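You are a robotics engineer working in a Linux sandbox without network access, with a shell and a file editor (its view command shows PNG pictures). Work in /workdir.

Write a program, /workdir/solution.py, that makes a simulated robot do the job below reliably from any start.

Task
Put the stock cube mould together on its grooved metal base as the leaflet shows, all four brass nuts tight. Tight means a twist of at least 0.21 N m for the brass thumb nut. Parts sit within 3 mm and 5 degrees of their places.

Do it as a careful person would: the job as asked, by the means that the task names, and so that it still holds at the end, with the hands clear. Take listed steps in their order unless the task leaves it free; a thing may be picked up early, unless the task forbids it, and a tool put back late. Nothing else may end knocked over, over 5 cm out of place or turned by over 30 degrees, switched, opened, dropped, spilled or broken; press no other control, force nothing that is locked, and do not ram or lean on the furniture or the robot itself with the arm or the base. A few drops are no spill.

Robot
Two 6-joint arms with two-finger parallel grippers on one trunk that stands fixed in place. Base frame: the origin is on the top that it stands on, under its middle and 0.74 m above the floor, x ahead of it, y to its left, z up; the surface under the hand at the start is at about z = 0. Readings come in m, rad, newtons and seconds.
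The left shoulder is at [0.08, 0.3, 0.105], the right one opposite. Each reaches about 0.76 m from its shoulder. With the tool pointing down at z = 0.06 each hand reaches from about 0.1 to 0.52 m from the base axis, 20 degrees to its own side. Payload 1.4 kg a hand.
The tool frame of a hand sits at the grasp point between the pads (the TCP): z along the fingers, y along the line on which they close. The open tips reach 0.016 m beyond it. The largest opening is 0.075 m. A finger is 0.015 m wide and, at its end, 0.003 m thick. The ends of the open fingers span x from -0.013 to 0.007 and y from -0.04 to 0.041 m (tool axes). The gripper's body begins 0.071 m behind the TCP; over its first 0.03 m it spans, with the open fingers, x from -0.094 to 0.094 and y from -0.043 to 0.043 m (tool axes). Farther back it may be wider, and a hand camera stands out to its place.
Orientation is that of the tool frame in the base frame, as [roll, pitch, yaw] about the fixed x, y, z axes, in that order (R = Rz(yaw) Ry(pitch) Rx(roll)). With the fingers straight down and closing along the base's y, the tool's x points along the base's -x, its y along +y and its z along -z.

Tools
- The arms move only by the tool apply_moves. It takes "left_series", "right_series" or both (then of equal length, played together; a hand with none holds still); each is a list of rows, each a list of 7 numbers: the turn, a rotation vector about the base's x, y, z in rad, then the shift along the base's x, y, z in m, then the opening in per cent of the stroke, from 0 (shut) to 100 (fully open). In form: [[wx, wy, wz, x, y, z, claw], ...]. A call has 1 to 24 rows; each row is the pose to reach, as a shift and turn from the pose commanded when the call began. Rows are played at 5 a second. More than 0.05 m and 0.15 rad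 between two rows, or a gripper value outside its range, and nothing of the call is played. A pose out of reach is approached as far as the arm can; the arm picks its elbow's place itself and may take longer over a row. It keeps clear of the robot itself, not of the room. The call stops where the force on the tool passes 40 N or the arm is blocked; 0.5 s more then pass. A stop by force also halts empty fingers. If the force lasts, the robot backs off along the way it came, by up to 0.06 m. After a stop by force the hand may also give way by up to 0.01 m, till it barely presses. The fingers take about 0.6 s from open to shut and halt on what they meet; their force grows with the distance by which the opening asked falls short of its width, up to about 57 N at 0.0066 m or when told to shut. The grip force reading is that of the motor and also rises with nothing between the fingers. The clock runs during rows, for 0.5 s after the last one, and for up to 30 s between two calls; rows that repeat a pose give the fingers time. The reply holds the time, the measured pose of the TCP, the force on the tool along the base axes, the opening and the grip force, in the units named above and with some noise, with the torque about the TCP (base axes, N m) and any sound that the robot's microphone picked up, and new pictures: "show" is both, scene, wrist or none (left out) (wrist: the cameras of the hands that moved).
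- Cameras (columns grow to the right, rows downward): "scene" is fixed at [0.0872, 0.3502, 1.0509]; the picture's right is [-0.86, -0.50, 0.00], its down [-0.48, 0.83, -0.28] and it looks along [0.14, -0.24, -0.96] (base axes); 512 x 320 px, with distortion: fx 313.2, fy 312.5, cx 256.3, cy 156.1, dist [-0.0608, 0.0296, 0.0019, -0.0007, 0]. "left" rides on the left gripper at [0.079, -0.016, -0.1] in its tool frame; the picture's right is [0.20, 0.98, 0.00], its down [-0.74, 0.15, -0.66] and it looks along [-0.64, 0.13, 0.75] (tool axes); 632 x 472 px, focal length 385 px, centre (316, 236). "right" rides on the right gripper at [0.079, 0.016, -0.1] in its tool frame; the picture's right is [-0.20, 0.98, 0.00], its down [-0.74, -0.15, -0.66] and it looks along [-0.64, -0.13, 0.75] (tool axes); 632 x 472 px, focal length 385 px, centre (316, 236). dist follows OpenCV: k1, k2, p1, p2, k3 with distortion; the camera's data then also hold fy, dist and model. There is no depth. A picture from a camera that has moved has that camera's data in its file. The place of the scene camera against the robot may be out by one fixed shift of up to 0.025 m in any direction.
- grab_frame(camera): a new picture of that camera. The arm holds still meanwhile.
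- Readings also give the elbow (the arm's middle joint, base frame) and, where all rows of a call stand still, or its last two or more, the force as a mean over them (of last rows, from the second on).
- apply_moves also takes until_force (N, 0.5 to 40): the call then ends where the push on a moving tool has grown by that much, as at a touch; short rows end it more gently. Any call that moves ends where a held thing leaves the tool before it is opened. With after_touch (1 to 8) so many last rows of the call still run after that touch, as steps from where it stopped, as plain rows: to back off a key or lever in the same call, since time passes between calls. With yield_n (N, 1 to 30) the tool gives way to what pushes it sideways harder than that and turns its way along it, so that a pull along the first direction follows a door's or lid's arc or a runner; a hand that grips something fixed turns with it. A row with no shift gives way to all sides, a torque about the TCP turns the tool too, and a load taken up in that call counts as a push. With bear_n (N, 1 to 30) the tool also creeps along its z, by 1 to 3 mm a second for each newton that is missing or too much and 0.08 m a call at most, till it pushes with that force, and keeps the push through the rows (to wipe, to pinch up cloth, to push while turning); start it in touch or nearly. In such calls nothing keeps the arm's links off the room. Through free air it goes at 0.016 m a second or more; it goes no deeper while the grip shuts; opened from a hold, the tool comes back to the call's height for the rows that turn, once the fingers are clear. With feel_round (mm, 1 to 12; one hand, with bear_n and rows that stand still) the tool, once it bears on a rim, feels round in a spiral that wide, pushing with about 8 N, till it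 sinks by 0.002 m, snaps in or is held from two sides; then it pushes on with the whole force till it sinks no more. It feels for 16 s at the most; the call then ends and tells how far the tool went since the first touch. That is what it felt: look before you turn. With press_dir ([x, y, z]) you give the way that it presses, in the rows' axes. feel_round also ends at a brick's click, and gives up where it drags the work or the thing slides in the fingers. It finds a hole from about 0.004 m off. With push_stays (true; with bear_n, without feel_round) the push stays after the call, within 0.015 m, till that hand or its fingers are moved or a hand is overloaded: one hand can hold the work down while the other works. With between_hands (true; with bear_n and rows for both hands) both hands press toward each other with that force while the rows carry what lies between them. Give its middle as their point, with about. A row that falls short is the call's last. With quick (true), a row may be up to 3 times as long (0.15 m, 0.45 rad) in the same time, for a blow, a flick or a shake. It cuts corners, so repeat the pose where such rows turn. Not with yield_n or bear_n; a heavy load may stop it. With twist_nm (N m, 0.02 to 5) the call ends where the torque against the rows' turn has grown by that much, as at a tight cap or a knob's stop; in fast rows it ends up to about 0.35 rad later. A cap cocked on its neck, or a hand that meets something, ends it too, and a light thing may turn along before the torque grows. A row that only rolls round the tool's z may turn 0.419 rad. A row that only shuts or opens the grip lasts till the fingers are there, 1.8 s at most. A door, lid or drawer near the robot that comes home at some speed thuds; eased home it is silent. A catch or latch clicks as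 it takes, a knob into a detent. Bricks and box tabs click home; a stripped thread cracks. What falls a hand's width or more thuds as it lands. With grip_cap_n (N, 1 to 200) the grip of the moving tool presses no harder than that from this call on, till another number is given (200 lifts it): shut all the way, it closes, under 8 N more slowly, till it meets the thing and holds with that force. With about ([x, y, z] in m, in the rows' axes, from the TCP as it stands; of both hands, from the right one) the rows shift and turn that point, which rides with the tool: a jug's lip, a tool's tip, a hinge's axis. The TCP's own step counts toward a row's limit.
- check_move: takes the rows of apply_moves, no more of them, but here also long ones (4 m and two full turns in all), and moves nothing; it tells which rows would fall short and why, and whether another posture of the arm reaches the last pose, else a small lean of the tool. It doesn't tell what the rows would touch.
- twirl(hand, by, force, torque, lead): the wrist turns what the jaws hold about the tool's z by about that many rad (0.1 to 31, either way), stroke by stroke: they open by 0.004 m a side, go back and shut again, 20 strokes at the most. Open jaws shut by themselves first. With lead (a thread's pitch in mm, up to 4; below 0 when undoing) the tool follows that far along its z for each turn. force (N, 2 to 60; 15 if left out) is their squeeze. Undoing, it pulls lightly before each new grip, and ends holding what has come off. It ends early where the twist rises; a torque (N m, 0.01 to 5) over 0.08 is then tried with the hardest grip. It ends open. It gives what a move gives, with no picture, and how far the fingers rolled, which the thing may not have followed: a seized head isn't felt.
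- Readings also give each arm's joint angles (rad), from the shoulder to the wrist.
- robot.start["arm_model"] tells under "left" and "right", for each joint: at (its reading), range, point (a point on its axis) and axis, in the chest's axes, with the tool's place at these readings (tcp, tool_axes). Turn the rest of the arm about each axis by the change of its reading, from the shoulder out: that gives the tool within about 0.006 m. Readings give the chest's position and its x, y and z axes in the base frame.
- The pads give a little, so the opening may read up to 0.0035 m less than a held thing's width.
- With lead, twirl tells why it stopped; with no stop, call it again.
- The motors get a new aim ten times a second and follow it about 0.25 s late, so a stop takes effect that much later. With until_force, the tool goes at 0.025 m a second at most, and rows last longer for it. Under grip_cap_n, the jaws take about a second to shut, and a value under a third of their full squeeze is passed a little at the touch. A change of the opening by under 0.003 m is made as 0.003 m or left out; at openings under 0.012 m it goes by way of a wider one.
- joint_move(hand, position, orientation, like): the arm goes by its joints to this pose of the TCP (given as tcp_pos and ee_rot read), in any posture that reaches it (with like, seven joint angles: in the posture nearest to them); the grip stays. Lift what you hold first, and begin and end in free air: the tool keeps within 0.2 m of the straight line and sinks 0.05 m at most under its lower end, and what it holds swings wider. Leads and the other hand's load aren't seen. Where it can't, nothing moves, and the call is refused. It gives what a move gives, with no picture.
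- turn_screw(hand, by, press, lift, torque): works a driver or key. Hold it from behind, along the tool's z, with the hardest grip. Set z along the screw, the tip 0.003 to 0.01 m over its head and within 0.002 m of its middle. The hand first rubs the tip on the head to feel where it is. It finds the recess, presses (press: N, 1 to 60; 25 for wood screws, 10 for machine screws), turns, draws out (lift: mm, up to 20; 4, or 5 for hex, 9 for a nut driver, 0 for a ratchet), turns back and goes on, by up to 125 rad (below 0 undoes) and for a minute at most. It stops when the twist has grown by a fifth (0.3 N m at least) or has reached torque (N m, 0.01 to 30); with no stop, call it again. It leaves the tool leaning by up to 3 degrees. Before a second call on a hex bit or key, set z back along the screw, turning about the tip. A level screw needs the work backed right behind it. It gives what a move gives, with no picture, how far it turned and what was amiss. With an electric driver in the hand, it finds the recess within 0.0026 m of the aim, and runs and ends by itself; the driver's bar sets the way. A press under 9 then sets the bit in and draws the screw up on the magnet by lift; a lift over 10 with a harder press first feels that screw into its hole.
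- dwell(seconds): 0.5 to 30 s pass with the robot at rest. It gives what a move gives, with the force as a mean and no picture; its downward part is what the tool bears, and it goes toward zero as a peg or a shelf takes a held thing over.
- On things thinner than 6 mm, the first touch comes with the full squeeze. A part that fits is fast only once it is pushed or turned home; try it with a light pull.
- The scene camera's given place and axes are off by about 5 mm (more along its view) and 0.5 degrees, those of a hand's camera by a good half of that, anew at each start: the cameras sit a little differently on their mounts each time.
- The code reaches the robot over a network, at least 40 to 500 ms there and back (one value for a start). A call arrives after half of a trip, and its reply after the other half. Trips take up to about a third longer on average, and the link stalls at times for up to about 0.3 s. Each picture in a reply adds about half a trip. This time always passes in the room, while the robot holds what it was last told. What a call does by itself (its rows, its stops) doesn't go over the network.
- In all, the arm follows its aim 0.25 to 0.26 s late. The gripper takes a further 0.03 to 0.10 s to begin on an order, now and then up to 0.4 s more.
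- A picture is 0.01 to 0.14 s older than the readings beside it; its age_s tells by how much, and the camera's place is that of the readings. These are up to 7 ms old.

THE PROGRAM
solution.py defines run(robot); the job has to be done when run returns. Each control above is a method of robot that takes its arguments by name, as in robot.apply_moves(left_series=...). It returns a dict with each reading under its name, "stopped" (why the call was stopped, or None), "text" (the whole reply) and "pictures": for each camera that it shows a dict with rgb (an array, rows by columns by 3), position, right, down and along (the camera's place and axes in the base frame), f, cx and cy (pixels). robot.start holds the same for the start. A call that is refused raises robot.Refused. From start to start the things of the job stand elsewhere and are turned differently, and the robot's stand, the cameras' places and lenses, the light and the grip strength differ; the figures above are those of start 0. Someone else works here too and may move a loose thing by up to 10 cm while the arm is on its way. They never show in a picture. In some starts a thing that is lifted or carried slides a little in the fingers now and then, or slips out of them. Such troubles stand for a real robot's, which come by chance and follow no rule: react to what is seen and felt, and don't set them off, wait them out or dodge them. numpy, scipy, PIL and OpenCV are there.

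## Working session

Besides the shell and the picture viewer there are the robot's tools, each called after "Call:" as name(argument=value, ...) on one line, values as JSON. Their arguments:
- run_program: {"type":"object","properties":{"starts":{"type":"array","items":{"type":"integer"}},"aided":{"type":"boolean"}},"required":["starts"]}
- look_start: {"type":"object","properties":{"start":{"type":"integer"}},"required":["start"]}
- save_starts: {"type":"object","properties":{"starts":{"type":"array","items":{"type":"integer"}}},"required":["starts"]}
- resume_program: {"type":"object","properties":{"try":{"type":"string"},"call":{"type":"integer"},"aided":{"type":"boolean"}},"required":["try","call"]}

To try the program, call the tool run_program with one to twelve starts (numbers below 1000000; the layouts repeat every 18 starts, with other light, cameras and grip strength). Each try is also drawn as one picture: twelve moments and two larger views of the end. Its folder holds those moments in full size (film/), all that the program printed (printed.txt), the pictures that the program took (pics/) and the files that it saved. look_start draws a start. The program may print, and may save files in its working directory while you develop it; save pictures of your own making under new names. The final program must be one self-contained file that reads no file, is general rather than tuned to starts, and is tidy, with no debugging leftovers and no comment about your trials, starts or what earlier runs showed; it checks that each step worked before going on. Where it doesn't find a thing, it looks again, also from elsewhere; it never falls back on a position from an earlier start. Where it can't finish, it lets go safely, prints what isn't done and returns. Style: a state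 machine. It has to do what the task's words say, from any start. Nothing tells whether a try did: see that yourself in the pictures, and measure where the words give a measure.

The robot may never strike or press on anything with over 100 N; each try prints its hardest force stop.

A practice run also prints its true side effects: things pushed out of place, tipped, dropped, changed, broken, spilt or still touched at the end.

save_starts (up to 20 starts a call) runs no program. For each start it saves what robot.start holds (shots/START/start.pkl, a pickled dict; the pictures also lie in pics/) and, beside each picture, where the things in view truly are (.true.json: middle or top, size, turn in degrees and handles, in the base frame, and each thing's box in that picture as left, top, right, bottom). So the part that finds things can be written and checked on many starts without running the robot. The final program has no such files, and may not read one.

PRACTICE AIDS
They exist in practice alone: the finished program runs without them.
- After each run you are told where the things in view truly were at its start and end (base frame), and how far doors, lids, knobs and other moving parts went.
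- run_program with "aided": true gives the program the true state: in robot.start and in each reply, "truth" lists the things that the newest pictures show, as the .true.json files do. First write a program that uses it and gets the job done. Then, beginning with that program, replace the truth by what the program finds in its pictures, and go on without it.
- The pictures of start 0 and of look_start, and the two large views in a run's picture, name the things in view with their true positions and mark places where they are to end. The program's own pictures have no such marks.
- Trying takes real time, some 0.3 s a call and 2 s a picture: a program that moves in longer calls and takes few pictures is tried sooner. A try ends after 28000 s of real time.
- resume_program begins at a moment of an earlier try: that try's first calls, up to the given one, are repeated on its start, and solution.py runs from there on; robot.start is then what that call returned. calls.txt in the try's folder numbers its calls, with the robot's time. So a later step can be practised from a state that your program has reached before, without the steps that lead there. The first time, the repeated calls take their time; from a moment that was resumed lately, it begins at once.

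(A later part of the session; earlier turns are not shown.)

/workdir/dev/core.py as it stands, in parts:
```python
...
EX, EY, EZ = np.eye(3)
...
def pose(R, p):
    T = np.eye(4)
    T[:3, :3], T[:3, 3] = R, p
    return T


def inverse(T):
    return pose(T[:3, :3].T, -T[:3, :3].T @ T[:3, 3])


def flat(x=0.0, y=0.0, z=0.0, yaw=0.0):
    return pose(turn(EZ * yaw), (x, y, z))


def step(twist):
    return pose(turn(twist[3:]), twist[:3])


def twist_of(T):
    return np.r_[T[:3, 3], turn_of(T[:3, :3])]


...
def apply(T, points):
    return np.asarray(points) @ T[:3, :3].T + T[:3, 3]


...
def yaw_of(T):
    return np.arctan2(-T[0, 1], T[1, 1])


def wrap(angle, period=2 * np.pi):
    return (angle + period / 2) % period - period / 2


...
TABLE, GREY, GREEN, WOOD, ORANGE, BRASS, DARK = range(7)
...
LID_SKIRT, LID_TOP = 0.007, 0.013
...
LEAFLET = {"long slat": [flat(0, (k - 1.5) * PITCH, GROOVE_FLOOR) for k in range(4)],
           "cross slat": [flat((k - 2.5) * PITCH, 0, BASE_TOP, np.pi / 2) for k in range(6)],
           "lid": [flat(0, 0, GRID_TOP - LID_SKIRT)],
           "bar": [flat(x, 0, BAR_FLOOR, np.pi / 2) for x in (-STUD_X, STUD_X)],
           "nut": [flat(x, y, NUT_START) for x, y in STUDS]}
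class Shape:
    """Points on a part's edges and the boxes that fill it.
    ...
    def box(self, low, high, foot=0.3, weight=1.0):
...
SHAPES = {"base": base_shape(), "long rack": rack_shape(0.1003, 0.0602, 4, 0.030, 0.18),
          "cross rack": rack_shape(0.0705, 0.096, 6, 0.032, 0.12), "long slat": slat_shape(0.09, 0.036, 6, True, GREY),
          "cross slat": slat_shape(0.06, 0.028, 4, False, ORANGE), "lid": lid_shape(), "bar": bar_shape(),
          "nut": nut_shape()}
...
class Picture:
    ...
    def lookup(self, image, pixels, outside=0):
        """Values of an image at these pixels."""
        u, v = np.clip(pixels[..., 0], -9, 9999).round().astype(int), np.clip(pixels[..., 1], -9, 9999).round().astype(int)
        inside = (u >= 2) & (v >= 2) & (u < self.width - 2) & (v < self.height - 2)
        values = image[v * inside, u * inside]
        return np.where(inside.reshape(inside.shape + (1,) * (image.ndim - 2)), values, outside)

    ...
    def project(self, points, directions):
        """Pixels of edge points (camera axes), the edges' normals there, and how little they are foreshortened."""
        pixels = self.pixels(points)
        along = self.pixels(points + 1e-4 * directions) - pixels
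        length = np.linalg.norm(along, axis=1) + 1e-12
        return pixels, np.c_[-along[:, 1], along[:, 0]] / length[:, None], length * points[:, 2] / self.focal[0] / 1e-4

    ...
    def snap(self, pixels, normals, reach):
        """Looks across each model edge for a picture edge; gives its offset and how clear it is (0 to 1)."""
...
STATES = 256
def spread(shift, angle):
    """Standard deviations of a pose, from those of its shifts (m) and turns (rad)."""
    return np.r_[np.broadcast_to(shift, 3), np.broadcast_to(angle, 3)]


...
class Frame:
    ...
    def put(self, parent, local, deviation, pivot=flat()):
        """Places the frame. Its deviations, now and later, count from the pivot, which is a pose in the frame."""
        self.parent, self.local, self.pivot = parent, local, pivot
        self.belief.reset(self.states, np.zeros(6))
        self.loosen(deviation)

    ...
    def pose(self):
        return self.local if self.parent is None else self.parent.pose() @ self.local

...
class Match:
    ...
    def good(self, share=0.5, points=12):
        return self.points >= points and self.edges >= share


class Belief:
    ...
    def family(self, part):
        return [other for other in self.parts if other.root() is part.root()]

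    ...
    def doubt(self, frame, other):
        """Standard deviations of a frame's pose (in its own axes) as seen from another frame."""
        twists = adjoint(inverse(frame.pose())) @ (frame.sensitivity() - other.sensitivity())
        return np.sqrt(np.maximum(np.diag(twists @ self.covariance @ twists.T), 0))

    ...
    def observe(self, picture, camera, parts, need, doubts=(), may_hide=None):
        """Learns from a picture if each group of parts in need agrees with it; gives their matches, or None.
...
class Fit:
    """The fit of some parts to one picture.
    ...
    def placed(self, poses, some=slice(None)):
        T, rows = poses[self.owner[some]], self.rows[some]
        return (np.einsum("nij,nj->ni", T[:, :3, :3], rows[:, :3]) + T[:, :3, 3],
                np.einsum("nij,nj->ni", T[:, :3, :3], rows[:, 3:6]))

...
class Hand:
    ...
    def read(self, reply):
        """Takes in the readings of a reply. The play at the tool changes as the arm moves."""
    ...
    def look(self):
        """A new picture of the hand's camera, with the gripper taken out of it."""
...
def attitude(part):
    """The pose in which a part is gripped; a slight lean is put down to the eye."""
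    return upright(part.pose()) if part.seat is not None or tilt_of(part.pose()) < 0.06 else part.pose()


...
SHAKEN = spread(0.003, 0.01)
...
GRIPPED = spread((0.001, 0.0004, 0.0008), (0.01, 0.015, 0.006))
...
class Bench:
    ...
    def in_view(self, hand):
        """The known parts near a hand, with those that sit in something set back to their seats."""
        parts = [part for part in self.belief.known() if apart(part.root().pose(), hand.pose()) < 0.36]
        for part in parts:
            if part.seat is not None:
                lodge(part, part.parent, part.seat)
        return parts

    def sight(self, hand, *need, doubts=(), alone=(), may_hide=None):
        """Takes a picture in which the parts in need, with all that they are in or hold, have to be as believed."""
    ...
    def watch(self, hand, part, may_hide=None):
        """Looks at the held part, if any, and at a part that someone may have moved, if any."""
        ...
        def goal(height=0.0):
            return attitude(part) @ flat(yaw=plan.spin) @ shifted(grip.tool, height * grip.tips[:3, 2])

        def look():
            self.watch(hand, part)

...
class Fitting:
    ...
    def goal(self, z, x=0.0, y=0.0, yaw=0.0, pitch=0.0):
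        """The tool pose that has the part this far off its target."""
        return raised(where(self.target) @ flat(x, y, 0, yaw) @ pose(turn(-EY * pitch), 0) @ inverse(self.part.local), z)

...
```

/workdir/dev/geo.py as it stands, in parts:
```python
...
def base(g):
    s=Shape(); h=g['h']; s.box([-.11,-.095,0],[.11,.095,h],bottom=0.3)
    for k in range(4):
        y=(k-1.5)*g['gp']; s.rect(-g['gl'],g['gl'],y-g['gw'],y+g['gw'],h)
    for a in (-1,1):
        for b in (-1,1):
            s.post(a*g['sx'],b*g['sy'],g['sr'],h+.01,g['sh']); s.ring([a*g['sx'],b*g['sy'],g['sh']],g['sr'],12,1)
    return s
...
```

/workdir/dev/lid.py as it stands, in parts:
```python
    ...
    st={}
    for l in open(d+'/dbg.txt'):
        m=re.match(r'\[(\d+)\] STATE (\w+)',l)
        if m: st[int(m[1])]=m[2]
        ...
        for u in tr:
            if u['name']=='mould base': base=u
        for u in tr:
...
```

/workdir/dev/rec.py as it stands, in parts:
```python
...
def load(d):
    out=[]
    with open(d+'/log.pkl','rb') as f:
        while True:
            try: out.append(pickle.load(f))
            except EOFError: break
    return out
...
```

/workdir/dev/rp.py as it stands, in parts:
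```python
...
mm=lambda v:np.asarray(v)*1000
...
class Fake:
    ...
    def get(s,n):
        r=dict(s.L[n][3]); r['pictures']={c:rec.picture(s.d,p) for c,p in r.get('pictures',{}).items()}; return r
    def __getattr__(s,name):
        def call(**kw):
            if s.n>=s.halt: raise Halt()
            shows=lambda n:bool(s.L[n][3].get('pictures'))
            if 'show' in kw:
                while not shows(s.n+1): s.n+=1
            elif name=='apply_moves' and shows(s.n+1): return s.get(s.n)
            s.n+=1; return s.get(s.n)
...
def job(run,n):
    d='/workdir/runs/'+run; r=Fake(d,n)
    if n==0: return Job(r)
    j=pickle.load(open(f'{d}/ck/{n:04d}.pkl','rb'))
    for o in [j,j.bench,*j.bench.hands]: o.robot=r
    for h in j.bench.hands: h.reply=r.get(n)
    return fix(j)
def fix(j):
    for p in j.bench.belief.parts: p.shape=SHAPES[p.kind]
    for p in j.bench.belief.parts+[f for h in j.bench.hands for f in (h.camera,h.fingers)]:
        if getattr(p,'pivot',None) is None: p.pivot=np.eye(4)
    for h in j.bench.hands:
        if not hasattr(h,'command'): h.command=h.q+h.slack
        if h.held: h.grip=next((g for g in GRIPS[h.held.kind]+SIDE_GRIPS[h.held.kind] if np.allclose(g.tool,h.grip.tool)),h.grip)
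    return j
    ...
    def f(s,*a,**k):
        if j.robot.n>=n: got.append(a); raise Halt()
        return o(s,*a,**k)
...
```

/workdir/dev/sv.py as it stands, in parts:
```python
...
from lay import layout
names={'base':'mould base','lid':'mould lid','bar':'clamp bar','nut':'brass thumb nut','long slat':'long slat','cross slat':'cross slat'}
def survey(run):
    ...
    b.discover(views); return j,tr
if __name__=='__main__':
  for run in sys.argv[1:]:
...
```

```bash
cd /workdir/dev; cat > lid2.py <<'E'
from rp import *
import sys,glob,os,re
def views(run):
    d='/workdir/runs/'+run; txt=open(d+'/dbg.txt').read()
    n0=int(re.findall(r'\[(\d+)\] INSPECT lid',txt)[-1])
    cks=sorted(int(f[:4]) for f in os.listdir(d+'/ck'))
    r=Fake(d,0)
    first=max(c for c in cks if c<n0)
    for n in [c for c in cks if c>=first]:
        j=pickle.load(open(f'{d}/ck/{n:04d}.pkl','rb'))
        if j.state not in('inspect','fit'): continue
        for o in [j,j.bench,*j.bench.hands]: o.robot=r
        fix(j); h=j.fitting.hand; k=n+1
        while k in r.L and not r.L[k][3].get('pictures'):
            if r.L[k][1]=='apply_moves': h.read(r.get(k))
            k+=1
        if k not in r.L or h.side not in r.L[k][3]['pictures']: continue
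        r.n=k-1; pic=h.look()
        yield k,j,h,pic,r
if __name__=='__main__':
  for run in sys.argv[1:]:
    out=[]
    for k,j,h,pic,r in views(run):
        b=j.bench; lid=b.things['lid'][0]; B=b.belief
        lid.seat=LEAFLET['lid'][0]
        parts=list(dict.fromkeys(b.in_view(h)+[lid]+([h.held] if h.held else [])))
        lid.put(b.base,lid.seat,spread((.003,.003,.0003),(.003,.003,.02)))
        if not B.observe(pic,h.camera,parts,[B.family(b.base)],[{h:SHAKEN}]): continue
        tr={u['name']:u for u in r.L[k][3]['truth']}
        if 'mould lid' not in tr or 'mould base' not in tr: continue
        t=b.base.pose()[:2,:2].T@(np.array(tr['mould lid']['centre'])-tr['mould base']['centre'])[:2]
        print(run,k,j.state,j.kind,h.side,'est',mm(lid.local[:2,3]),'sd',mm(B.doubt(lid,b.base)[:2]).round(2),'true',mm(t),'eye',mm((inverse(b.base.pose())@h.camera.pose())[:3,3]).round())
E
OMP_NUM_THREADS=1 python3 lid2.py 028_start232 031_start314 027_start197
```

```text
028_start232 417 inspect lid right est [-0.8 -1. ] sd [0.4 0.5] true [-2. -0.] eye [-109.  184.  237.]
028_start232 430 fit bar right est [-1.1 -1.4] sd [0.3 0.7] true [-2. -0.] eye [-41.  94. 193.]
028_start232 448 inspect bar right est [-0.3 -1.4] sd [0.4 0.6] true [-2. -0.] eye [-39.  93. 197.]
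028_start232 462 fit bar right est [-1.5 -0.8] sd [0.3 0.4] true [-2. -0.] eye [ 78. 102. 179.]
028_start232 485 inspect bar right est [-1.4 -1. ] sd [0.3 0.5] true [-2. -0.] eye [ 79. 106. 194.]
028_start232 498 fit nut right est [-0.7 -1. ] sd [0.5 0.4] true [-2. -0.] eye [-18. 151. 204.]
028_start232 505 inspect nut right est [-1.5 -1.1] sd [0.4 0.4] true [-2. -0.] eye [-18. 152. 231.]
028_start232 519 fit nut right est [-1.5 -0.8] sd [0.6 0.3] true [-2. -0.] eye [  7.  16. 202.]
028_start232 530 inspect nut right est [-1.2 -0.9] sd [0.6 0.4] true [-2. -0.] eye [  7.  17. 232.]
028_start232 544 fit nut right est [-0.8 -1. ] sd [0.7 0.7] true [-2. -0.] eye [-35.  41. 161.]
028_start232 554 inspect nut right est [-1.  -0.4] sd [0.8 0.5] true [-2. -0.] eye [-34.  41. 186.]
028_start232 571 fit nut left est [-1.1 -0.5] sd [0.5 0.7] true [-2. -0.] eye [ 67.  50. 136.]
028_start232 608 inspect nut left est [-0.9 -0.2] sd [0.8 0.7] true [-2. -0.] eye [ 68.  51. 161.]
031_start314 430 inspect lid right est [-0.1  0.4] sd [0.5 0.6] true [-2.   1.1] eye [-170.  135.  241.]
031_start314 446 fit bar right est [-1.1  1.1] sd [0.4 0.5] true [-2.   1.1] eye [-46.  85. 205.]
031_start314 471 inspect bar right est [-1.2  0.9] sd [0.4 0.6] true [-2.   1.1] eye [-45.  86. 214.]
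031_start314 490 fit bar left est [2.9 1. ] sd [0.3 0.6] true [-2.   1.1] eye [ 48.  87. 197.]
031_start314 507 inspect bar left est [-2.1  0.4] sd [0.3 0.6] true [-2.   1.1] eye [ 47.  89. 201.]
031_start314 523 fit nut right est [-1.6  0.1] sd [0.4 0.3] true [-2.   1.1] eye [-98.   5. 207.]
031_start314 532 inspect nut right est [-1.4  0.3] sd [0.5 0.3] true [-2.   1.1] eye [-98.   3. 234.]
031_start314 550 fit nut left est [-2.3  0.7] sd [0.4 0.4] true [-2.   1.1] eye [ 43. 157. 203.]
031_start314 561 inspect nut left est [-2.1  0.7] sd [0.3 0.4] true [-2.   1.1] eye [ 45. 157. 232.]
031_start314 581 fit nut right est [-1.  -0.2] sd [0.4 0.4] true [-2.   1.1] eye [-52. -92. 230.]
031_start314 596 inspect nut right est [-1.2 -0.2] sd [0.4 0.4] true [-2.   1.1] eye [-50. -92. 257.]
031_start314 617 fit nut right est [-1.5  1. ] sd [0.4 1.1] true [-2.   1.1] eye [-136.   80.  183.]
031_start314 617 inspect nut right est [-1.5  1. ] sd [0.4 1. ] true [-2.   1.1] eye [-136.   80.  183.]
031_start314 635 fit nut left est [-3.1  0.6] sd [0.3 0.5] true [-2.   1.1] eye [ 125. -121.  203.]
031_start314 648 inspect nut left est [-1.1  1.2] sd [0.4 0.5] true [-2.   1.1] eye [ 125. -123.  232.]
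027_start197 370 inspect lid right est [-0.8  1. ] sd [0.8 0.6] true [-2.  1.] eye [-167.  208.  217.]
027_start197 383 fit bar right est [-1.1  0.3] sd [0.4 0.8] true [-2.  1.] eye [-45.  99. 183.]
027_start197 404 inspect bar right est [-0.8  0.2] sd [0.3 0.7] true [-2.  1.] eye [-45. 100. 191.]
027_start197 421 fit bar left est [-2.4  1. ] sd [0.3 0.6] true [-2.  1.] eye [ 45.  99. 184.]
027_start197 440 inspect bar left est [-2.4  1.1] sd [0.3 0.6] true [-2.  1.] eye [ 44.  99. 194.]
027_start197 455 fit nut left est [-1.7  0.6] sd [0.5 0.3] true [-2.  1.] eye [117.  28. 205.]
027_start197 462 inspect nut left est [-1.   0.6] sd [0.6 0.3] true [-2.  1.] eye [116.  27. 227.]
027_start197 478 fit nut right est [-2.8  0.7] sd [0.5 0.3] true [-2.  1.] eye [-115.   25.  204.]
027_start197 492 inspect nut right est [-1.7  0.6] sd [0.6 0.3] true [-2.  1.] eye [-114.   24.  227.]
027_start197 508 fit nut right est [-1.2  0.2] sd [0.5 0.6] true [-2.  1.] eye [-53.  35. 163.]
027_start197 518 inspect nut right est [-0.9  1.4] sd [0.7 0.4] true [-2.  2.] eye [-53.  37. 193.]
027_start197 536 fit nut left est [-2.5  1.1] sd [0.5 0.7] true [-2.  2.] eye [ 50.  46. 150.]
027_start197 545 inspect nut left est [ 1.3 -0.7] sd [0.8 0.7] true [-2.  2.] eye [ 49.  42. 178.]
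```

```bash
cd /workdir; sed -n 1,92p src/10_shapes.py; sed -n 1,125p src/20_picture.py | grep -n "def " ; grep -n "def snap" -A22 src/20_picture.py
```

```text
# ----------------------------------------------------------------------------------------------
# Models of the parts: x along the part, z up, origin in the middle of the underside
# ----------------------------------------------------------------------------------------------

TABLE, GREY, GREEN, WOOD, ORANGE, BRASS, DARK = range(7)
PITCH = 0.030
SLAT = 0.0025
BASE_TOP = 0.020
GROOVE_FLOOR = 0.012
GRID_TOP = 0.048
LID_SKIRT, LID_TOP = 0.007, 0.013
BAR_FLOOR = GRID_TOP - LID_SKIRT + LID_TOP
BAR_TOP = BAR_FLOOR + 0.012
STUD_X, STUD_Y, STUD_TOP = 0.060, 0.080, 0.078
RACK_FLOOR, RACK_TOP = 0.007, 0.0155
NUT_RADIUS, NUT_COLLAR, NUT_HEIGHT = 0.0134, 0.006, 0.016
NUT_START = STUD_TOP - 0.005
FINGER_TIP = 0.016
STUDS = [(x, y) for x in (-STUD_X, STUD_X) for y in (-STUD_Y, STUD_Y)]
# The leaflet's steps, each with its seats on the base.
LEAFLET = {"long slat": [flat(0, (k - 1.5) * PITCH, GROOVE_FLOOR) for k in range(4)],
           "cross slat": [flat((k - 2.5) * PITCH, 0, BASE_TOP, np.pi / 2) for k in range(6)],
           "lid": [flat(0, 0, GRID_TOP - LID_SKIRT)],
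           "bar": [flat(x, 0, BAR_FLOOR, np.pi / 2) for x in (-STUD_X, STUD_X)],
           "nut": [flat(x, y, NUT_START) for x, y in STUDS]}


class Shape:
    """Points on a part's edges and the boxes that fill it.

    A row of edges holds the point, the edge's direction, the normals of the two faces that meet
    there and a weight. Posts are upright cylinders, whose outline depends on the eye. Echoes are
    shifts that leave most of its edges on each other.
    """

    def __init__(self, size=None, colour=GREY, spacing=0.004):
        self.size, self.colour, self.spacing = size, colour, spacing
        self.edges = np.zeros((0, 13))
        self.solids = np.zeros((0, 2, 3))
        self.posts, self.echoes = [], []

    def edge(self, a, b, face, other=None, weight=1.0):
        a, b = np.array(a, float), np.array(b, float)
        length = np.linalg.norm(b - a)
        count = max(1, round(length / self.spacing))
        along = (np.arange(count)[:, None] + 0.5) / count
        rest = np.r_[(b - a) / length, face, face if other is None else other, weight]
        self.edges = np.vstack([self.edges, np.hstack([a + along * (b - a), np.tile(rest, (count, 1))])])

    def solid(self, low, high):
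        self.solids = np.concatenate([self.solids, [[low, high]]])

    def box(self, low, high, foot=0.3, weight=1.0):
        self.solid(low, high)
        ends, axes = np.array([low, high], float), np.eye(3)
        for k, u, v in itertools.product(range(3), (0, 1), (0, 1)):
            i, j = (k + 1) % 3, (k + 2) % 3
            a = ends[0].copy()
            a[i], a[j] = ends[u, i], ends[v, j]
            b = a.copy()
            b[k] = ends[1, k]
            share = foot if k != 2 and a[2] == ends[0, 2] else 1.0
            if share:
                self.edge(a, b, axes[i] * (2 * u - 1), axes[j] * (2 * v - 1), weight * share)

    def slot(self, half_length, y, half_width, z, weight=1.0):
        for sign in (-1, 1):
            side = y + sign * half_width
            self.edge((-half_length, side, z), (half_length, side, z), EZ, weight=weight)
            end = sign * half_length
            self.edge((end, y - half_width, z), (end, y + half_width, z), EZ, weight=2 * weight)

    def ring(self, x, y, z, radius, count, rim=True, face=EZ, weight=1.0):
        angle = np.arange(count) * 2 * np.pi / count
        out = np.c_[np.cos(angle), np.sin(angle), 0 * angle]
        faces = np.tile(face, (count, 1))
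        rows = np.c_[(x, y, z) + radius * out, np.cross(EZ, out), faces, out if rim else faces, np.full(count, weight)]
        self.edges = np.vstack([self.edges, rows])

    def post(self, x, y, radius, low, high):
        self.posts.append((x, y, radius, low, high))
        for a, b in ((0.92, 0.38), (0.7, 0.7), (0.38, 0.92))[(0 if radius > 0.01 else 1):(3 if radius > 0.01 else 2)]:
            self.solid((x - a * radius, y - b * radius, low), (x + a * radius, y + b * radius, high))

    def facing(self, eye):
        """The edge rows that are turned toward an eye (given in the part's frame)."""
        sight = eye - self.edges[:, :3]
        sight /= np.linalg.norm(sight, axis=1)[:, None]
        cosine = np.maximum((sight * self.edges[:, 6:9]).sum(1), (sight * self.edges[:, 9:12]).sum(1))
        rows = [self.edges[cosine > 0.03]]
13:    def __init__(self, data):
24:    def pixels(self, points):
35:    def lookup(self, image, pixels, outside=0):
42:    def block(self, points, margin):
48:    def project(self, points, directions):
55:    def contrast(self, pixels, normals, reach):
64:    def nearest(self, pixels, normals, reach):
74:    def snap(self, pixels, normals, reach):
85:    def edge_distances(self, left_out=0):
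96:    def edge_maps(self):
101:    def hits(self, distances, pixels, angles, width):
107:    def colours(self):
74:    def snap(self, pixels, normals, reach):
75-        """Looks across each model edge for a picture edge; gives its offset and how clear it is (0 to 1)."""
76-        slope = self.contrast(pixels, normals, reach)
77-        middle, offsets = slope[:, 1:-1], np.arange(-reach, reach + 0.01, 0.5)
78-        merit = np.minimum(middle, 0.05) ** 0.5 * middle ** 0.15 * np.exp(-0.5 * (offsets / (0.6 * reach)) ** 2)
79-        merit *= (middle >= slope[:, :-2]) & (middle > slope[:, 2:])
80-        row, best = np.arange(len(merit)), merit.argmax(1)
81-        before, peak, after = slope[row, best], slope[row, best + 1], slope[row, best + 2]
82-        offset = offsets[best] + 0.25 * np.clip((before - after) / np.minimum(before - 2 * peak + after, -1e-9), -1, 1)
83-        return offset, np.where(merit[row, best] > 0, np.clip((peak - 0.006) / 0.022, 0, 1), 0)
84-
85-    def edge_distances(self, left_out=0):
86-        """For 12 directions of the normal, the distance from each pixel to the nearest such edge, in quarter pixels."""
87-        smooth = cv2.GaussianBlur(self.log, (0, 0), 1.0)
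88-        gx, gy = cv2.Sobel(smooth, cv2.CV_32F, 1, 0) / 8, cv2.Sobel(smooth, cv2.CV_32F, 0, 1) / 8
89-        channel = (gx * gx + gy * gy).argmax(2)[..., None]
90-        gx, gy = (np.take_along_axis(g, channel, 2)[..., 0] for g in (gx, gy))
91-        edges = cv2.Canny((gx * 1e4).astype(np.int16), (gy * 1e4).astype(np.int16), 110, 190, L2gradient=True) > 255 * left_out
92-        angle = np.arctan2(gy, gx)
93-        others = (np.uint8(~(edges & (np.abs(wrap(angle - k * np.pi / 12, np.pi)) < 0.26))) for k in range(12))
94-        return np.stack([cv2.convertScaleAbs(cv2.distanceTransform(other, cv2.DIST_L2, 3), alpha=4) for other in others], -1)
95-
96-    def edge_maps(self):
```

```bash
cd /workdir; python3 - <<'E'
import cv2,numpy as np
a=cv2.imread('runs/028_start232/im/0417_right.png'); b=cv2.imread('runs/028_start232/im/0392_right.png')
f=lambda x:cv2.resize(np.clip(x*1.5,0,255).astype('uint8'),None,fx=4,fy=4,interpolation=cv2.INTER_CUBIC)
cv2.imwrite('/tmp/m.jpg',np.hstack([f(a[130:350,170:390]),f(b[130:350,200:420])]))
E
```

```text
(no output)
```

View /tmp/m.jpg

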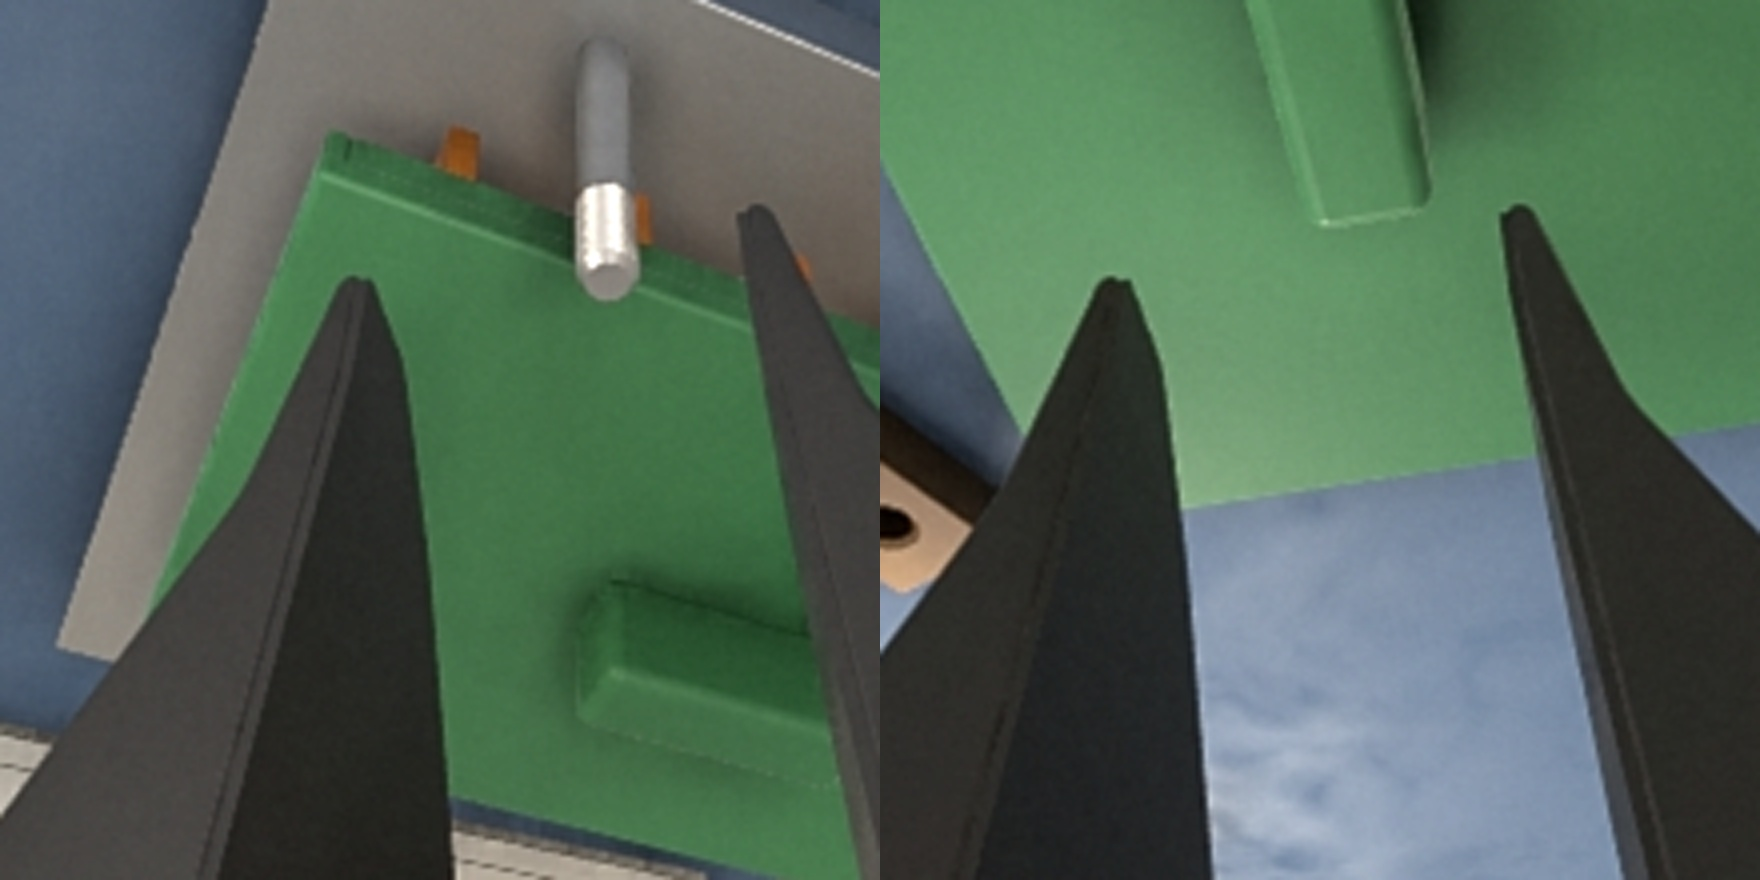

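```bash
cd /workdir/dev; cat > lid3.py <<'E'
from lid2 import *
rows=[]
runs=sorted(os.path.basename(d) for a in sys.argv[2:] for d in glob.glob('/workdir/runs/'+a) if os.path.exists(d+'/dbg.txt') and 'INSPECT lid' in open(d+'/dbg.txt').read())
for ri,run in enumerate(runs):
    for k,j,h,pic,r in views(run):
        if j.kind=='nut' and j.state=='fit': continue
        b=j.bench; lid=b.things['lid'][0]; B=b.belief
        tr={u['name']:u for u in r.L[k][3]['truth']}
        if 'mould lid' not in tr or 'mould base' not in tr: continue
        t=b.base.pose()[:2,:2].T@(np.array(tr['mould lid']['centre'])-tr['mould base']['centre'])[:2]
        if np.abs(t).max()>0.004: continue
        lid.seat=LEAFLET['lid'][0]
        parts=list(dict.fromkeys(b.in_view(h)+([h.held] if h.held else [])))
        lid.put(b.base,flat(*t)@lid.seat,spread((.0005,.0005,.0003),(.003,.003,.02)))
        parts=[p for p in parts if p is not lid]
        m=B.observe(pic,h.camera,parts,[[p for p in B.family(b.base) if p is not lid]],[{h:SHAKEN}])
        if not m or not m[0].good(0.75,80): continue
        f=Fit(B,pic,h.camera,[lid],np.zeros(STATES))
        P,D=f.placed(np.array(f.seen)); px,nr,_=pic.project(P,D)
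        free=pic.lookup(pic.free,px)>0
        if free.sum()<5: continue
        off,cl=pic.snap(px[free],nr[free],5)
        pull=np.c_[nr,-(nr*P[:,:2]).sum(1)/P[:,2]]*pic.focal[0]/P[:,2:]; pull=pull@f.seen[0][:3,:3]
        rows.append(dict(run=run,k=k,rows=f.rows[free],pull=pull[free],off=off,cl=cl,eye=inverse(f.seen[0])[:3,3],basis=f.basis[0],t=t))
    print(run,len(rows),flush=True)
pickle.dump(rows,open(sys.argv[1],'wb'))
E
(OMP_NUM_THREADS=1 python3 lid3.py /tmp/lidA.pkl '027*' '031*' > /tmp/a.txt 2>&1 &) ; OMP_NUM_THREADS=1 python3 lid3.py /tmp/lidB.pkl '028*' '026*' | tail -3; sleep 20; tail -2 /tmp/a.txt
```

```text
028_start226 48
028_start232 56
028_start233 64
031_start316 85
031_start319 93
```

```bash
cd /workdir/dev; cat > lid4.py <<'E'
import pickle,numpy as np,collections
np.set_printoptions(precision=2,suppress=True,linewidth=200)
V=pickle.load(open('/tmp/lidA.pkl','rb'))+pickle.load(open('/tmp/lidB.pkl','rb'))
G=collections.defaultdict(list)
for v in V:
    R=v['rows']; s=v['eye']-R[:,:3]; s/=np.linalg.norm(s,axis=1)[:,None]
    c1=(s*R[:,6:9]).sum(1); c2=(s*R[:,9:12]).sum(1)
    n=np.linalg.norm(v['pull'],axis=1); u=v['pull']/n[:,None]; d=v['off']/n*1000
    g=collections.defaultdict(list)
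    for i in range(len(R)):
        if v['cl'][i]<0.4: continue
        handle=abs(R[i,0])<0.03 and abs(R[i,1])<0.01
        ax='xyz'[np.abs(R[i,3:6]).argmax()]; nn=R[i,6:9]+R[i,9:12]
        lev='top' if nn[2]>0 else 'bot' if nn[2]<0 else '---'
        sil=min(c1[i],c2[i])<0
        sg=np.sign(u[i]@nn) if sil else np.sign(u[i]@(nn*(1,1,0) if ax!='z' else nn*(1,0,0)))
        g[('H' if handle else 'L',ax,lev,'sil' if sil else 'in',tuple(nn))].append((d[i]*sg,*np.abs(u[i]),v['cl'][i]))
    for k,a in g.items():
        if len(a)>=2: G[k[:4]].append((*np.median(a,0),len(a)))
for k in sorted(G):
    a=np.array(G[k]); print(k,len(a),'off %.2f sd %.2f'%(np.median(a[:,0]),1.48*np.median(np.abs(a[:,0]-np.median(a[:,0])))),'cl %.2f'%a[:,4].mean(),end='  ')
    if k[2]!='---':
        for lo,hi in((0,.25),(.25,.5),(.5,.7),(.7,1)):
            m=(a[:,3]>=lo)&(a[:,3]<hi)
            if m.sum()>2: print('uz %.2f: %.2f (%d)'%(a[m,3].mean(),np.median(a[m,0]),m.sum()),end=' | ')
    print()
E
python3 lid4.py
```

```text
('H', 'x', 'bot', 'sil') 118 off 0.13 sd 0.41 cl 0.99  uz 0.10: 0.13 (8) | uz 0.44: 0.24 (24) | uz 0.61: 0.08 (68) | uz 0.77: 0.24 (18) | 
('H', 'x', 'top', 'in') 117 off 0.56 sd 0.82 cl 0.99  uz 0.12: 0.64 (8) | uz 0.45: 0.20 (13) | uz 0.62: 0.43 (52) | uz 0.76: 0.80 (44) | 
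('H', 'x', 'top', 'sil') 114 off 0.49 sd 0.45 cl 0.97  uz 0.17: 0.63 (10) | uz 0.42: -0.13 (5) | uz 0.62: 0.56 (39) | uz 0.77: 0.46 (60) | 
('H', 'y', 'bot', 'sil') 93 off 0.05 sd 0.60 cl 0.99  uz 0.16: -0.12 (43) | uz 0.40: 0.05 (39) | uz 0.63: 1.28 (7) | uz 0.74: 1.00 (4) | 
('H', 'y', 'top', 'in') 86 off -0.03 sd 0.56 cl 0.96  uz 0.18: 0.05 (33) | uz 0.42: -0.01 (33) | uz 0.54: -0.30 (12) | uz 0.75: -0.21 (8) | 
('H', 'y', 'top', 'sil') 105 off 0.54 sd 0.41 cl 0.98  uz 0.09: 0.00 (8) | uz 0.39: 0.32 (36) | uz 0.61: 0.62 (45) | uz 0.73: 0.68 (16) | 
('H', 'z', '---', 'in') 92 off -0.10 sd 0.48 cl 0.97  
('H', 'z', '---', 'sil') 201 off 0.35 sd 0.55 cl 0.99  
('L', 'x', 'bot', 'sil') 65 off -0.76 sd 0.43 cl 0.99  uz 0.15: -0.52 (17) | uz 0.41: -0.87 (28) | uz 0.56: -0.76 (15) | uz 0.75: -0.68 (5) | 
('L', 'x', 'top', 'in') 77 off -0.21 sd 0.34 cl 0.98  uz 0.16: -0.11 (20) | uz 0.40: -0.35 (35) | uz 0.58: -0.21 (17) | uz 0.79: 0.11 (5) | 
('L', 'x', 'top', 'sil') 156 off 0.06 sd 0.34 cl 1.00  uz 0.22: -0.33 (11) | uz 0.36: -0.59 (12) | uz 0.63: 0.11 (31) | uz 0.79: 0.11 (102) | 
('L', 'y', 'bot', 'sil') 26 off -0.69 sd 0.44 cl 1.00  uz 0.12: -0.72 (16) | uz 0.38: -0.59 (7) | uz 0.52: -1.09 (3) | 
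('L', 'y', 'top', 'in') 26 off -0.34 sd 0.46 cl 1.00  uz 0.12: -0.13 (17) | uz 0.39: -1.25 (5) | uz 0.54: -0.29 (4) | 
('L', 'y', 'top', 'sil') 200 off -0.38 sd 0.46 cl 1.00  uz 0.15: -0.49 (45) | uz 0.35: -0.31 (70) | uz 0.60: -0.37 (28) | uz 0.80: -0.35 (57) | 
('L', 'z', '---', 'in') 18 off -0.48 sd 0.44 cl 0.98  
('L', 'z', '---', 'sil') 64 off -0.77 sd 0.48 cl 1.00  
```

```bash
cd /workdir/dev; cat > lid5.py <<'E'
from rp import *
import sys,glob,os,re
def model(L,W,top,bot,hl,hw,ht,wt=0.7):
    shape = Shape((0.191, 0.131, LID_TOP), GREEN)
    shape.box((-L, -W, bot), (L, W, top))
    shape.box((-hl, -hw, LID_TOP), (hl, hw, ht), weight=wt)
    return shape
M={'old':(.0955,.0655,.0125,0,.0228,.0067,.0345),'new':(.0949,.0649,.0129,0.0003,.023,.007,.035),'new2':(.0949,.0649,.0129,0.0003,.023,.007,.035,0.3)}
def replay(run,verbose=False):
    d='/workdir/runs/'+run; txt=open(d+'/dbg.txt').read()
    n1=int(re.findall(r'\[(\d+)\] INSPECT lid',txt)[-1])
    st=[(int(a),b) for a,b in re.findall(r'\[(\d+)\] STATE (\w+)',txt) if int(a)<n1]
    n0=[a for a,b in st if b=='pick'][-1]; nc=[a for a,b in st if b=='carry' and a>n0][0]; nr=[a for a,b in st if b=='release'][-1]
    j=job(run,n0); r=j.robot; b=j.bench; p=j.plan; h,lid,grip=p.hand,p.part,p.grip; out=[]
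    for k in range(n0+1,n1+1):
        if r.L[k][1]!='apply_moves': continue
        if h.side+'_series' not in r.L[k][2]: continue
        if not r.L[k][3].get('pictures'): h.read(r.get(k))
        else:
            r.n=k-1
            try:
                if k<nc: b.watch(h,lid)
                elif k<=nr: b.watch(h,b.base,may_hide=b.base)
                else:
                    h.held=None; lid.put(b.base,LEAFLET['lid'][0],spread((0.0015, 0.0015, 0.002), (0.03, 0.02, 0.015))); b.sight(h,lid,alone=[lid])
            except Lost: pass
            tr={u['name']:u for u in r.L[k][3]['truth']}
            if k>nc and 'mould lid' in tr and 'mould base' in tr:
                R=flat(yaw=yaw_of(b.base.pose())+np.pi*round(wrap(yaw_of(j.fitting.goal(0) if h.held else G0)-yaw_of(b.base.pose()))/np.pi))[:2,:2]
                if h.held: G0=j.fitting.goal(0)
                t=R.T@(np.array(tr['mould lid']['centre'])-tr['mould base']['centre'])[:2]
                e=R.T@(apply(lid.pose(),EZ*0.0175)-b.base.pose()[:3,3])[:2]
                out.append((k,mm(e),mm(t)))
                if verbose: print(k,mm(e),mm(t),mm(b.belief.doubt(lid,b.base)))
        if k==nc:
            tips = inverse(grip.tool) @ grip.tips; goal=attitude(lid) @ flat(yaw=p.spin) @ grip.tool
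            slide = twist_of(inverse(h.pose() @ tips) @ goal @ tips) * (1, 0, 1, 0, 1, 0)
            lid.seat, h.held, h.grip = None, lid, grip
            lid.put(h, tips @ step(slide) @ inverse(grip.tips), GRIPPED, grip.tips)
    return out[-2:]
if __name__=='__main__':
  runs=sorted(os.path.basename(d) for a in ('027*','028*','031*') for d in glob.glob('/workdir/runs/'+a) if os.path.exists(d+'/dbg.txt') and 'INSPECT lid' in open(d+'/dbg.txt').read())
  for m in sys.argv[1:]:
    SHAPES['lid']=model(*(M[m] if m in M else eval(m))); A=[]
    for run in runs:
        (k,e,t),(k2,e2,t2)=replay(run); A.append(np.r_[e-t,e2-t2,e2-e]); print(m,run,e,t,'|',e2,t2,flush=True)
    A=np.array(A); print(m,'mean',A.mean(0).round(2).tolist(),'sd',A.std(0).round(2).tolist())
E
export OMP_NUM_THREADS=1; (python3 lid5.py old > /tmp/a.txt 2>&1 &) ; python3 lid5.py new > /tmp/b.txt; sleep 5; paste /tmp/a.txt /tmp/b.txt
```

```text
old 027_start186 [0.2 0. ] [0. 0.] | [-0.3  1. ] [0. 1.]	new 027_start186 [-1.2  0.1] [0. 0.] | [-0.6  1.6] [0. 1.]
old 027_start187 [0.3 0.5] [-1.  -0.1] | [ 0.  -0.2] [-1.  -0.1]	new 027_start187 [-0.2  0.6] [-1.  -0.1] | [-0.3  0.6] [-1.  -0.1]
old 027_start190 [-0.4  0.6] [-1.2  0.8] | [-0.1  0.2] [-1.2  0.8]	new 027_start190 [-1.8  0.6] [-1.2  0.8] | [-0.3  0.7] [-1.2  0.8]
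old 027_start195 [ 0.  -0.5] [-2.  0.] | [-0.4 -0.2] [-2.  0.]	new 027_start195 [-1.4 -0.7] [-2.  0.] | [-0.8  0. ] [-2.  0.]
old 027_start197 [-0.5  0.6] [-2. -0.] | [-0.2  0.2] [-2.  1.]	new 027_start197 [-2.8  0.4] [-2. -0.] | [-0.4  0.5] [-2.  1.]
old 027_start213 [ 0.2 -1.1] [-2. -1.] | [-0.4 -0.4] [-2.  0.]	new 027_start213 [-0.9 -0.7] [-2. -1.] | [-0.9  0.1] [-2.  0.]
old 028_start195 [ 0.7 -1. ] [-0. -1.] | [-0.3 -0.2] [-2.  0.]	new 028_start195 [-0.5 -0.8] [-0. -1.] | [-0.7  0. ] [-2.  0.]
old 028_start220 [-0.7  0.4] [-1.  -0.1] | [-1.5  0.2] [-2.1  0.8]	new 028_start220 [-2.1  0.4] [-1.  -0.1] | [-0.9  0.6] [-2.1  0.8]
old 028_start222 [ 0.4 -0. ] [ 1. -0.] | [-0.3  0.6] [ 1. -0.]	new 028_start222 [-0.5 -0. ] [ 1. -0.] | [ 0.1 -0.3] [ 1. -0.]
old 028_start223 [-0.4  0.5] [-2.  -0.3] | [-0.7 -0.3] [-2.  -0.3]	new 028_start223 [-1.3  0.6] [-2.  -0.3] | [-1.1 -0.4] [-2.  -0.3]
old 028_start224 [ 0.1 -0.2] [-1.  0.] | [ 0.1 -0.3] [-1.  0.]	new 028_start224 [-0.7  0.2] [-1.  0.] | [-0.7  0.1] [-1.  0.]
old 028_start226 [-0.4  0.2] [-1.2  0.8] | [-0.2  0.1] [-1.2  0.8]	new 028_start226 [-1.1  0.3] [-1.2  0.8] | [-0.4  0.8] [-1.2  0.8]
old 028_start232 [-0.  -0.5] [-2. -0.] | [-0.8 -0.7] [-2. -0.]	new 028_start232 [-2.2 -0.5] [-2. -0.] | [-1.2 -0. ] [-2. -0.]
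old 028_start233 [-0.5  0.5] [-1.  1.] | [-0.9 -0.6] [-2. -1.]	new 028_start233 [-3.6  0.7] [-1.  1.] | [-0.1 -0.1] [-2. -1.]
old 031_start306 [0.3 0.7] [-2.1  0.9] | [ 0.5 -0.4] [-1.  -0.1]	new 031_start306 [-0.   0.4] [-2.1  0.9] | [ 0.3 -0.1] [-1.  -0.1]
old 031_start309 [-0.1  0.5] [-1.   0.1] | [-0.6 -0.1] [-1.   0.1]	new 031_start309 [-0.7  0.7] [-1.   0.1] | [-1.2 -0.5] [-1.   0.1]
old 031_start314 [-0.6  0.8] [-2.   1.1] | [-0.4 -0.6] [-2.   1.1]	new 031_start314 [-1.6  1. ] [-2.   1.1] | [-0.8  0.4] [-2.   1.1]
old 031_start315 [ 2.5 -0.3] [ 1. -1.] | [ 1.5 -0.2] [ 1. -1.]	new 031_start315 [ 0.3 -0.2] [ 1. -1.] | [1.  0.1] [ 1. -1.]
old 031_start316 [-0.3 -1. ] [ 2.2 -0.6] | [0.9 0.8] [1.8 1.4]	new 031_start316 [ 0.7 -0.7] [ 2.2 -0.6] | [0.5 1.1] [1.8 1.4]
old 031_start319 [-0.3  0.4] [0. 0.] | [-1.3  0. ] [-1.  -0.1]	new 031_start319 [-1.5  0.8] [0. 0.] | [-0.8 -0.1] [-1.  -0.1]
old mean [0.89, 0.03, 0.82, -0.28, -0.29, -0.12] sd [1.08, 0.45, 0.86, 0.52, 0.54, 0.77]	new mean [-0.3, 0.12, 0.61, 0.04, 0.69, 0.11] sd [1.07, 0.48, 0.82, 0.46, 0.92, 0.81]
```

```bash
cd /workdir/dev; cat > lid6.py <<'E'
from lid2 import *
from lid5 import model,M
SHAPES['lid']=model(*M['new'])
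runs=sorted(os.path.basename(d) for a in sys.argv[2:] for d in glob.glob('/workdir/runs/'+a) if os.path.exists(d+'/dbg.txt') and 'INSPECT lid' in open(d+'/dbg.txt').read())
out=[]
for run in runs:
    for k,j,h,pic,r in views(run):
        if j.kind=='nut' and j.state=='fit': continue
        b=j.bench; lid=b.things['lid'][0]; B=b.belief
        lid.seat=LEAFLET['lid'][0]
        parts=list(dict.fromkeys(b.in_view(h)+[lid]+([h.held] if h.held else [])))
        lid.put(b.base,lid.seat,spread((.003,.003,.0002),(.002,.002,.02)))
        if not B.observe(pic,h.camera,parts,[B.family(b.base)],[{h:SHAKEN}]): continue
        tr={u['name']:u for u in r.L[k][3]['truth']}
        if 'mould lid' not in tr or 'mould base' not in tr: continue
        t=b.base.pose()[:2,:2].T@(np.array(tr['mould lid']['centre'])-tr['mould base']['centre'])[:2]
        out.append((run,k,j.kind,mm(lid.local[:2,3]),mm(B.doubt(lid,b.base)[:2]),mm(t),mm((inverse(b.base.pose())@h.camera.pose())[:3,3])))
    o=[x for x in out if x[0]==run]
    print(run,'first',o[0][3],'sd',o[0][4],'true',o[0][5],'later',np.median([x[3] for x in o[1:]],0) if o[1:] else '',np.mean([x[5] for x in o[1:]],0) if o[1:] else '','eye',o[0][6].round(),flush=True)
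pickle.dump(out,open(sys.argv[1],'wb'))
E
export OMP_NUM_THREADS=1; (python3 lid6.py /tmp/A6.pkl '027*' '031*' > /tmp/a.txt 2>&1 &) ; python3 lid6.py /tmp/B6.pkl '028*' '026*' ; sleep 25; cat /tmp/a.txt
```

```text
028_start195 first [-1.2  0.4] sd [0.5 0.5] true [-2.  0.] later [-1.6 -0.1] [-2.  0.] eye [-204.  170.  221.]
028_start220 first [-1.6  1.2] sd [0.5 0.4] true [-2.1  0.8] later [-1.5  0.6] [-1.2  0.9] eye [-125.  169.  238.]
028_start222 first [-0.1  0.3] sd [0.4 0.4] true [-1.  0.] later [ 0.2 -0.3] [-1.  -0.5] eye [-49. 202. 234.]
028_start223 first [-1.1 -0.3] sd [0.4 0.5] true [-2.  -0.3] later [-1.1  0.1] [-2.  -0.3] eye [-73. 196. 239.]
028_start224 first [-0.9  0.3] sd [0.4 0.4] true [-1.  0.] later [-0.9 -0.2] [-1.  0.] eye [-163.  132.  236.]
028_start226 first [-1.4  1.9] sd [0.6 0.5] true [-1.2  0.8] later [-1.   0.1] [-1.2  0.8] eye [-173.  199.  216.]
028_start232 first [-1.3 -0.1] sd [0.4 0.4] true [-2. -0.] later [-0.9 -0.5] [-2. -0.] eye [-109.  184.  237.]
028_start233 first [-2.  -0.2] sd [0.8 0.6] true [-2. -1.] later [-1.4 -0.9] [-2. -1.] eye [-167.  206.  218.]
027_start186 first [ 0.7 -2.4] sd [0.4 0.4] true [-0. -1.] later [ 0.5 -1.4] [ 0.2 -1. ] eye [-46. 209. 235.]
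027_start187 first [-0.4  0.8] sd [0.5 0.5] true [-1.  -0.1] later [-0.4 -0.5] [-1.  -0.1] eye [-70. 196. 236.]
027_start190 first [-0.9  1.2] sd [0.7 0.5] true [-1.2  0.8] later [-1.   0.7] [-1.2  0.8] eye [-171.  199.  218.]
027_start195 first [-2.  1.] sd [0.5 0.5] true [-2.  0.] later [-2.3 -0.2] [-2.  0.] eye [-206.  169.  217.]
027_start197 first [-0.7  1.2] sd [0.8 0.6] true [-2.  1.] later [-1.5  1.1] [-2.   1.2] eye [-167.  208.  217.]
027_start213 first [-1.6  0.5] sd [0.5 0.5] true [-2.  0.] later [-1.6 -0.3] [-2.  0.] eye [-198.  173.  222.]
031_start306 first [-0.1  0. ] sd [0.6 0.5] true [-1.  -0.1] later [-0.9 -0.6] [-1.  -0.1] eye [-209.  164.  217.]
031_start309 first [-1.3 -0.5] sd [0.5 0.4] true [-1.   0.1] later [-0.8  0. ] [-0.9  0.5] eye [-111.  179.  237.]
031_start314 first [-0.7  0.9] sd [0.5 0.6] true [-2.   1.1] later [-1.9  0.7] [-2.   1.1] eye [-170.  134.  241.]
031_start315 first [ 1.  -1.1] sd [0.3 0.5] true [ 1. -1.] later [ 1.3 -0.4] [ 1.  -0.8] eye [-104. -181.  237.]
031_start316 first [0.4 2.4] sd [0.7 0.5] true [1.8 1.4] later [1.2 0.7] [1.7 1.7] eye [-174.  205.  221.]
031_start319 first [-0.7  0.8] sd [0.3 0.5] true [-1.  -0.1] later [-0.7  0.3] [-0.3  0.5] eye [ 87. 191. 237.]
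```

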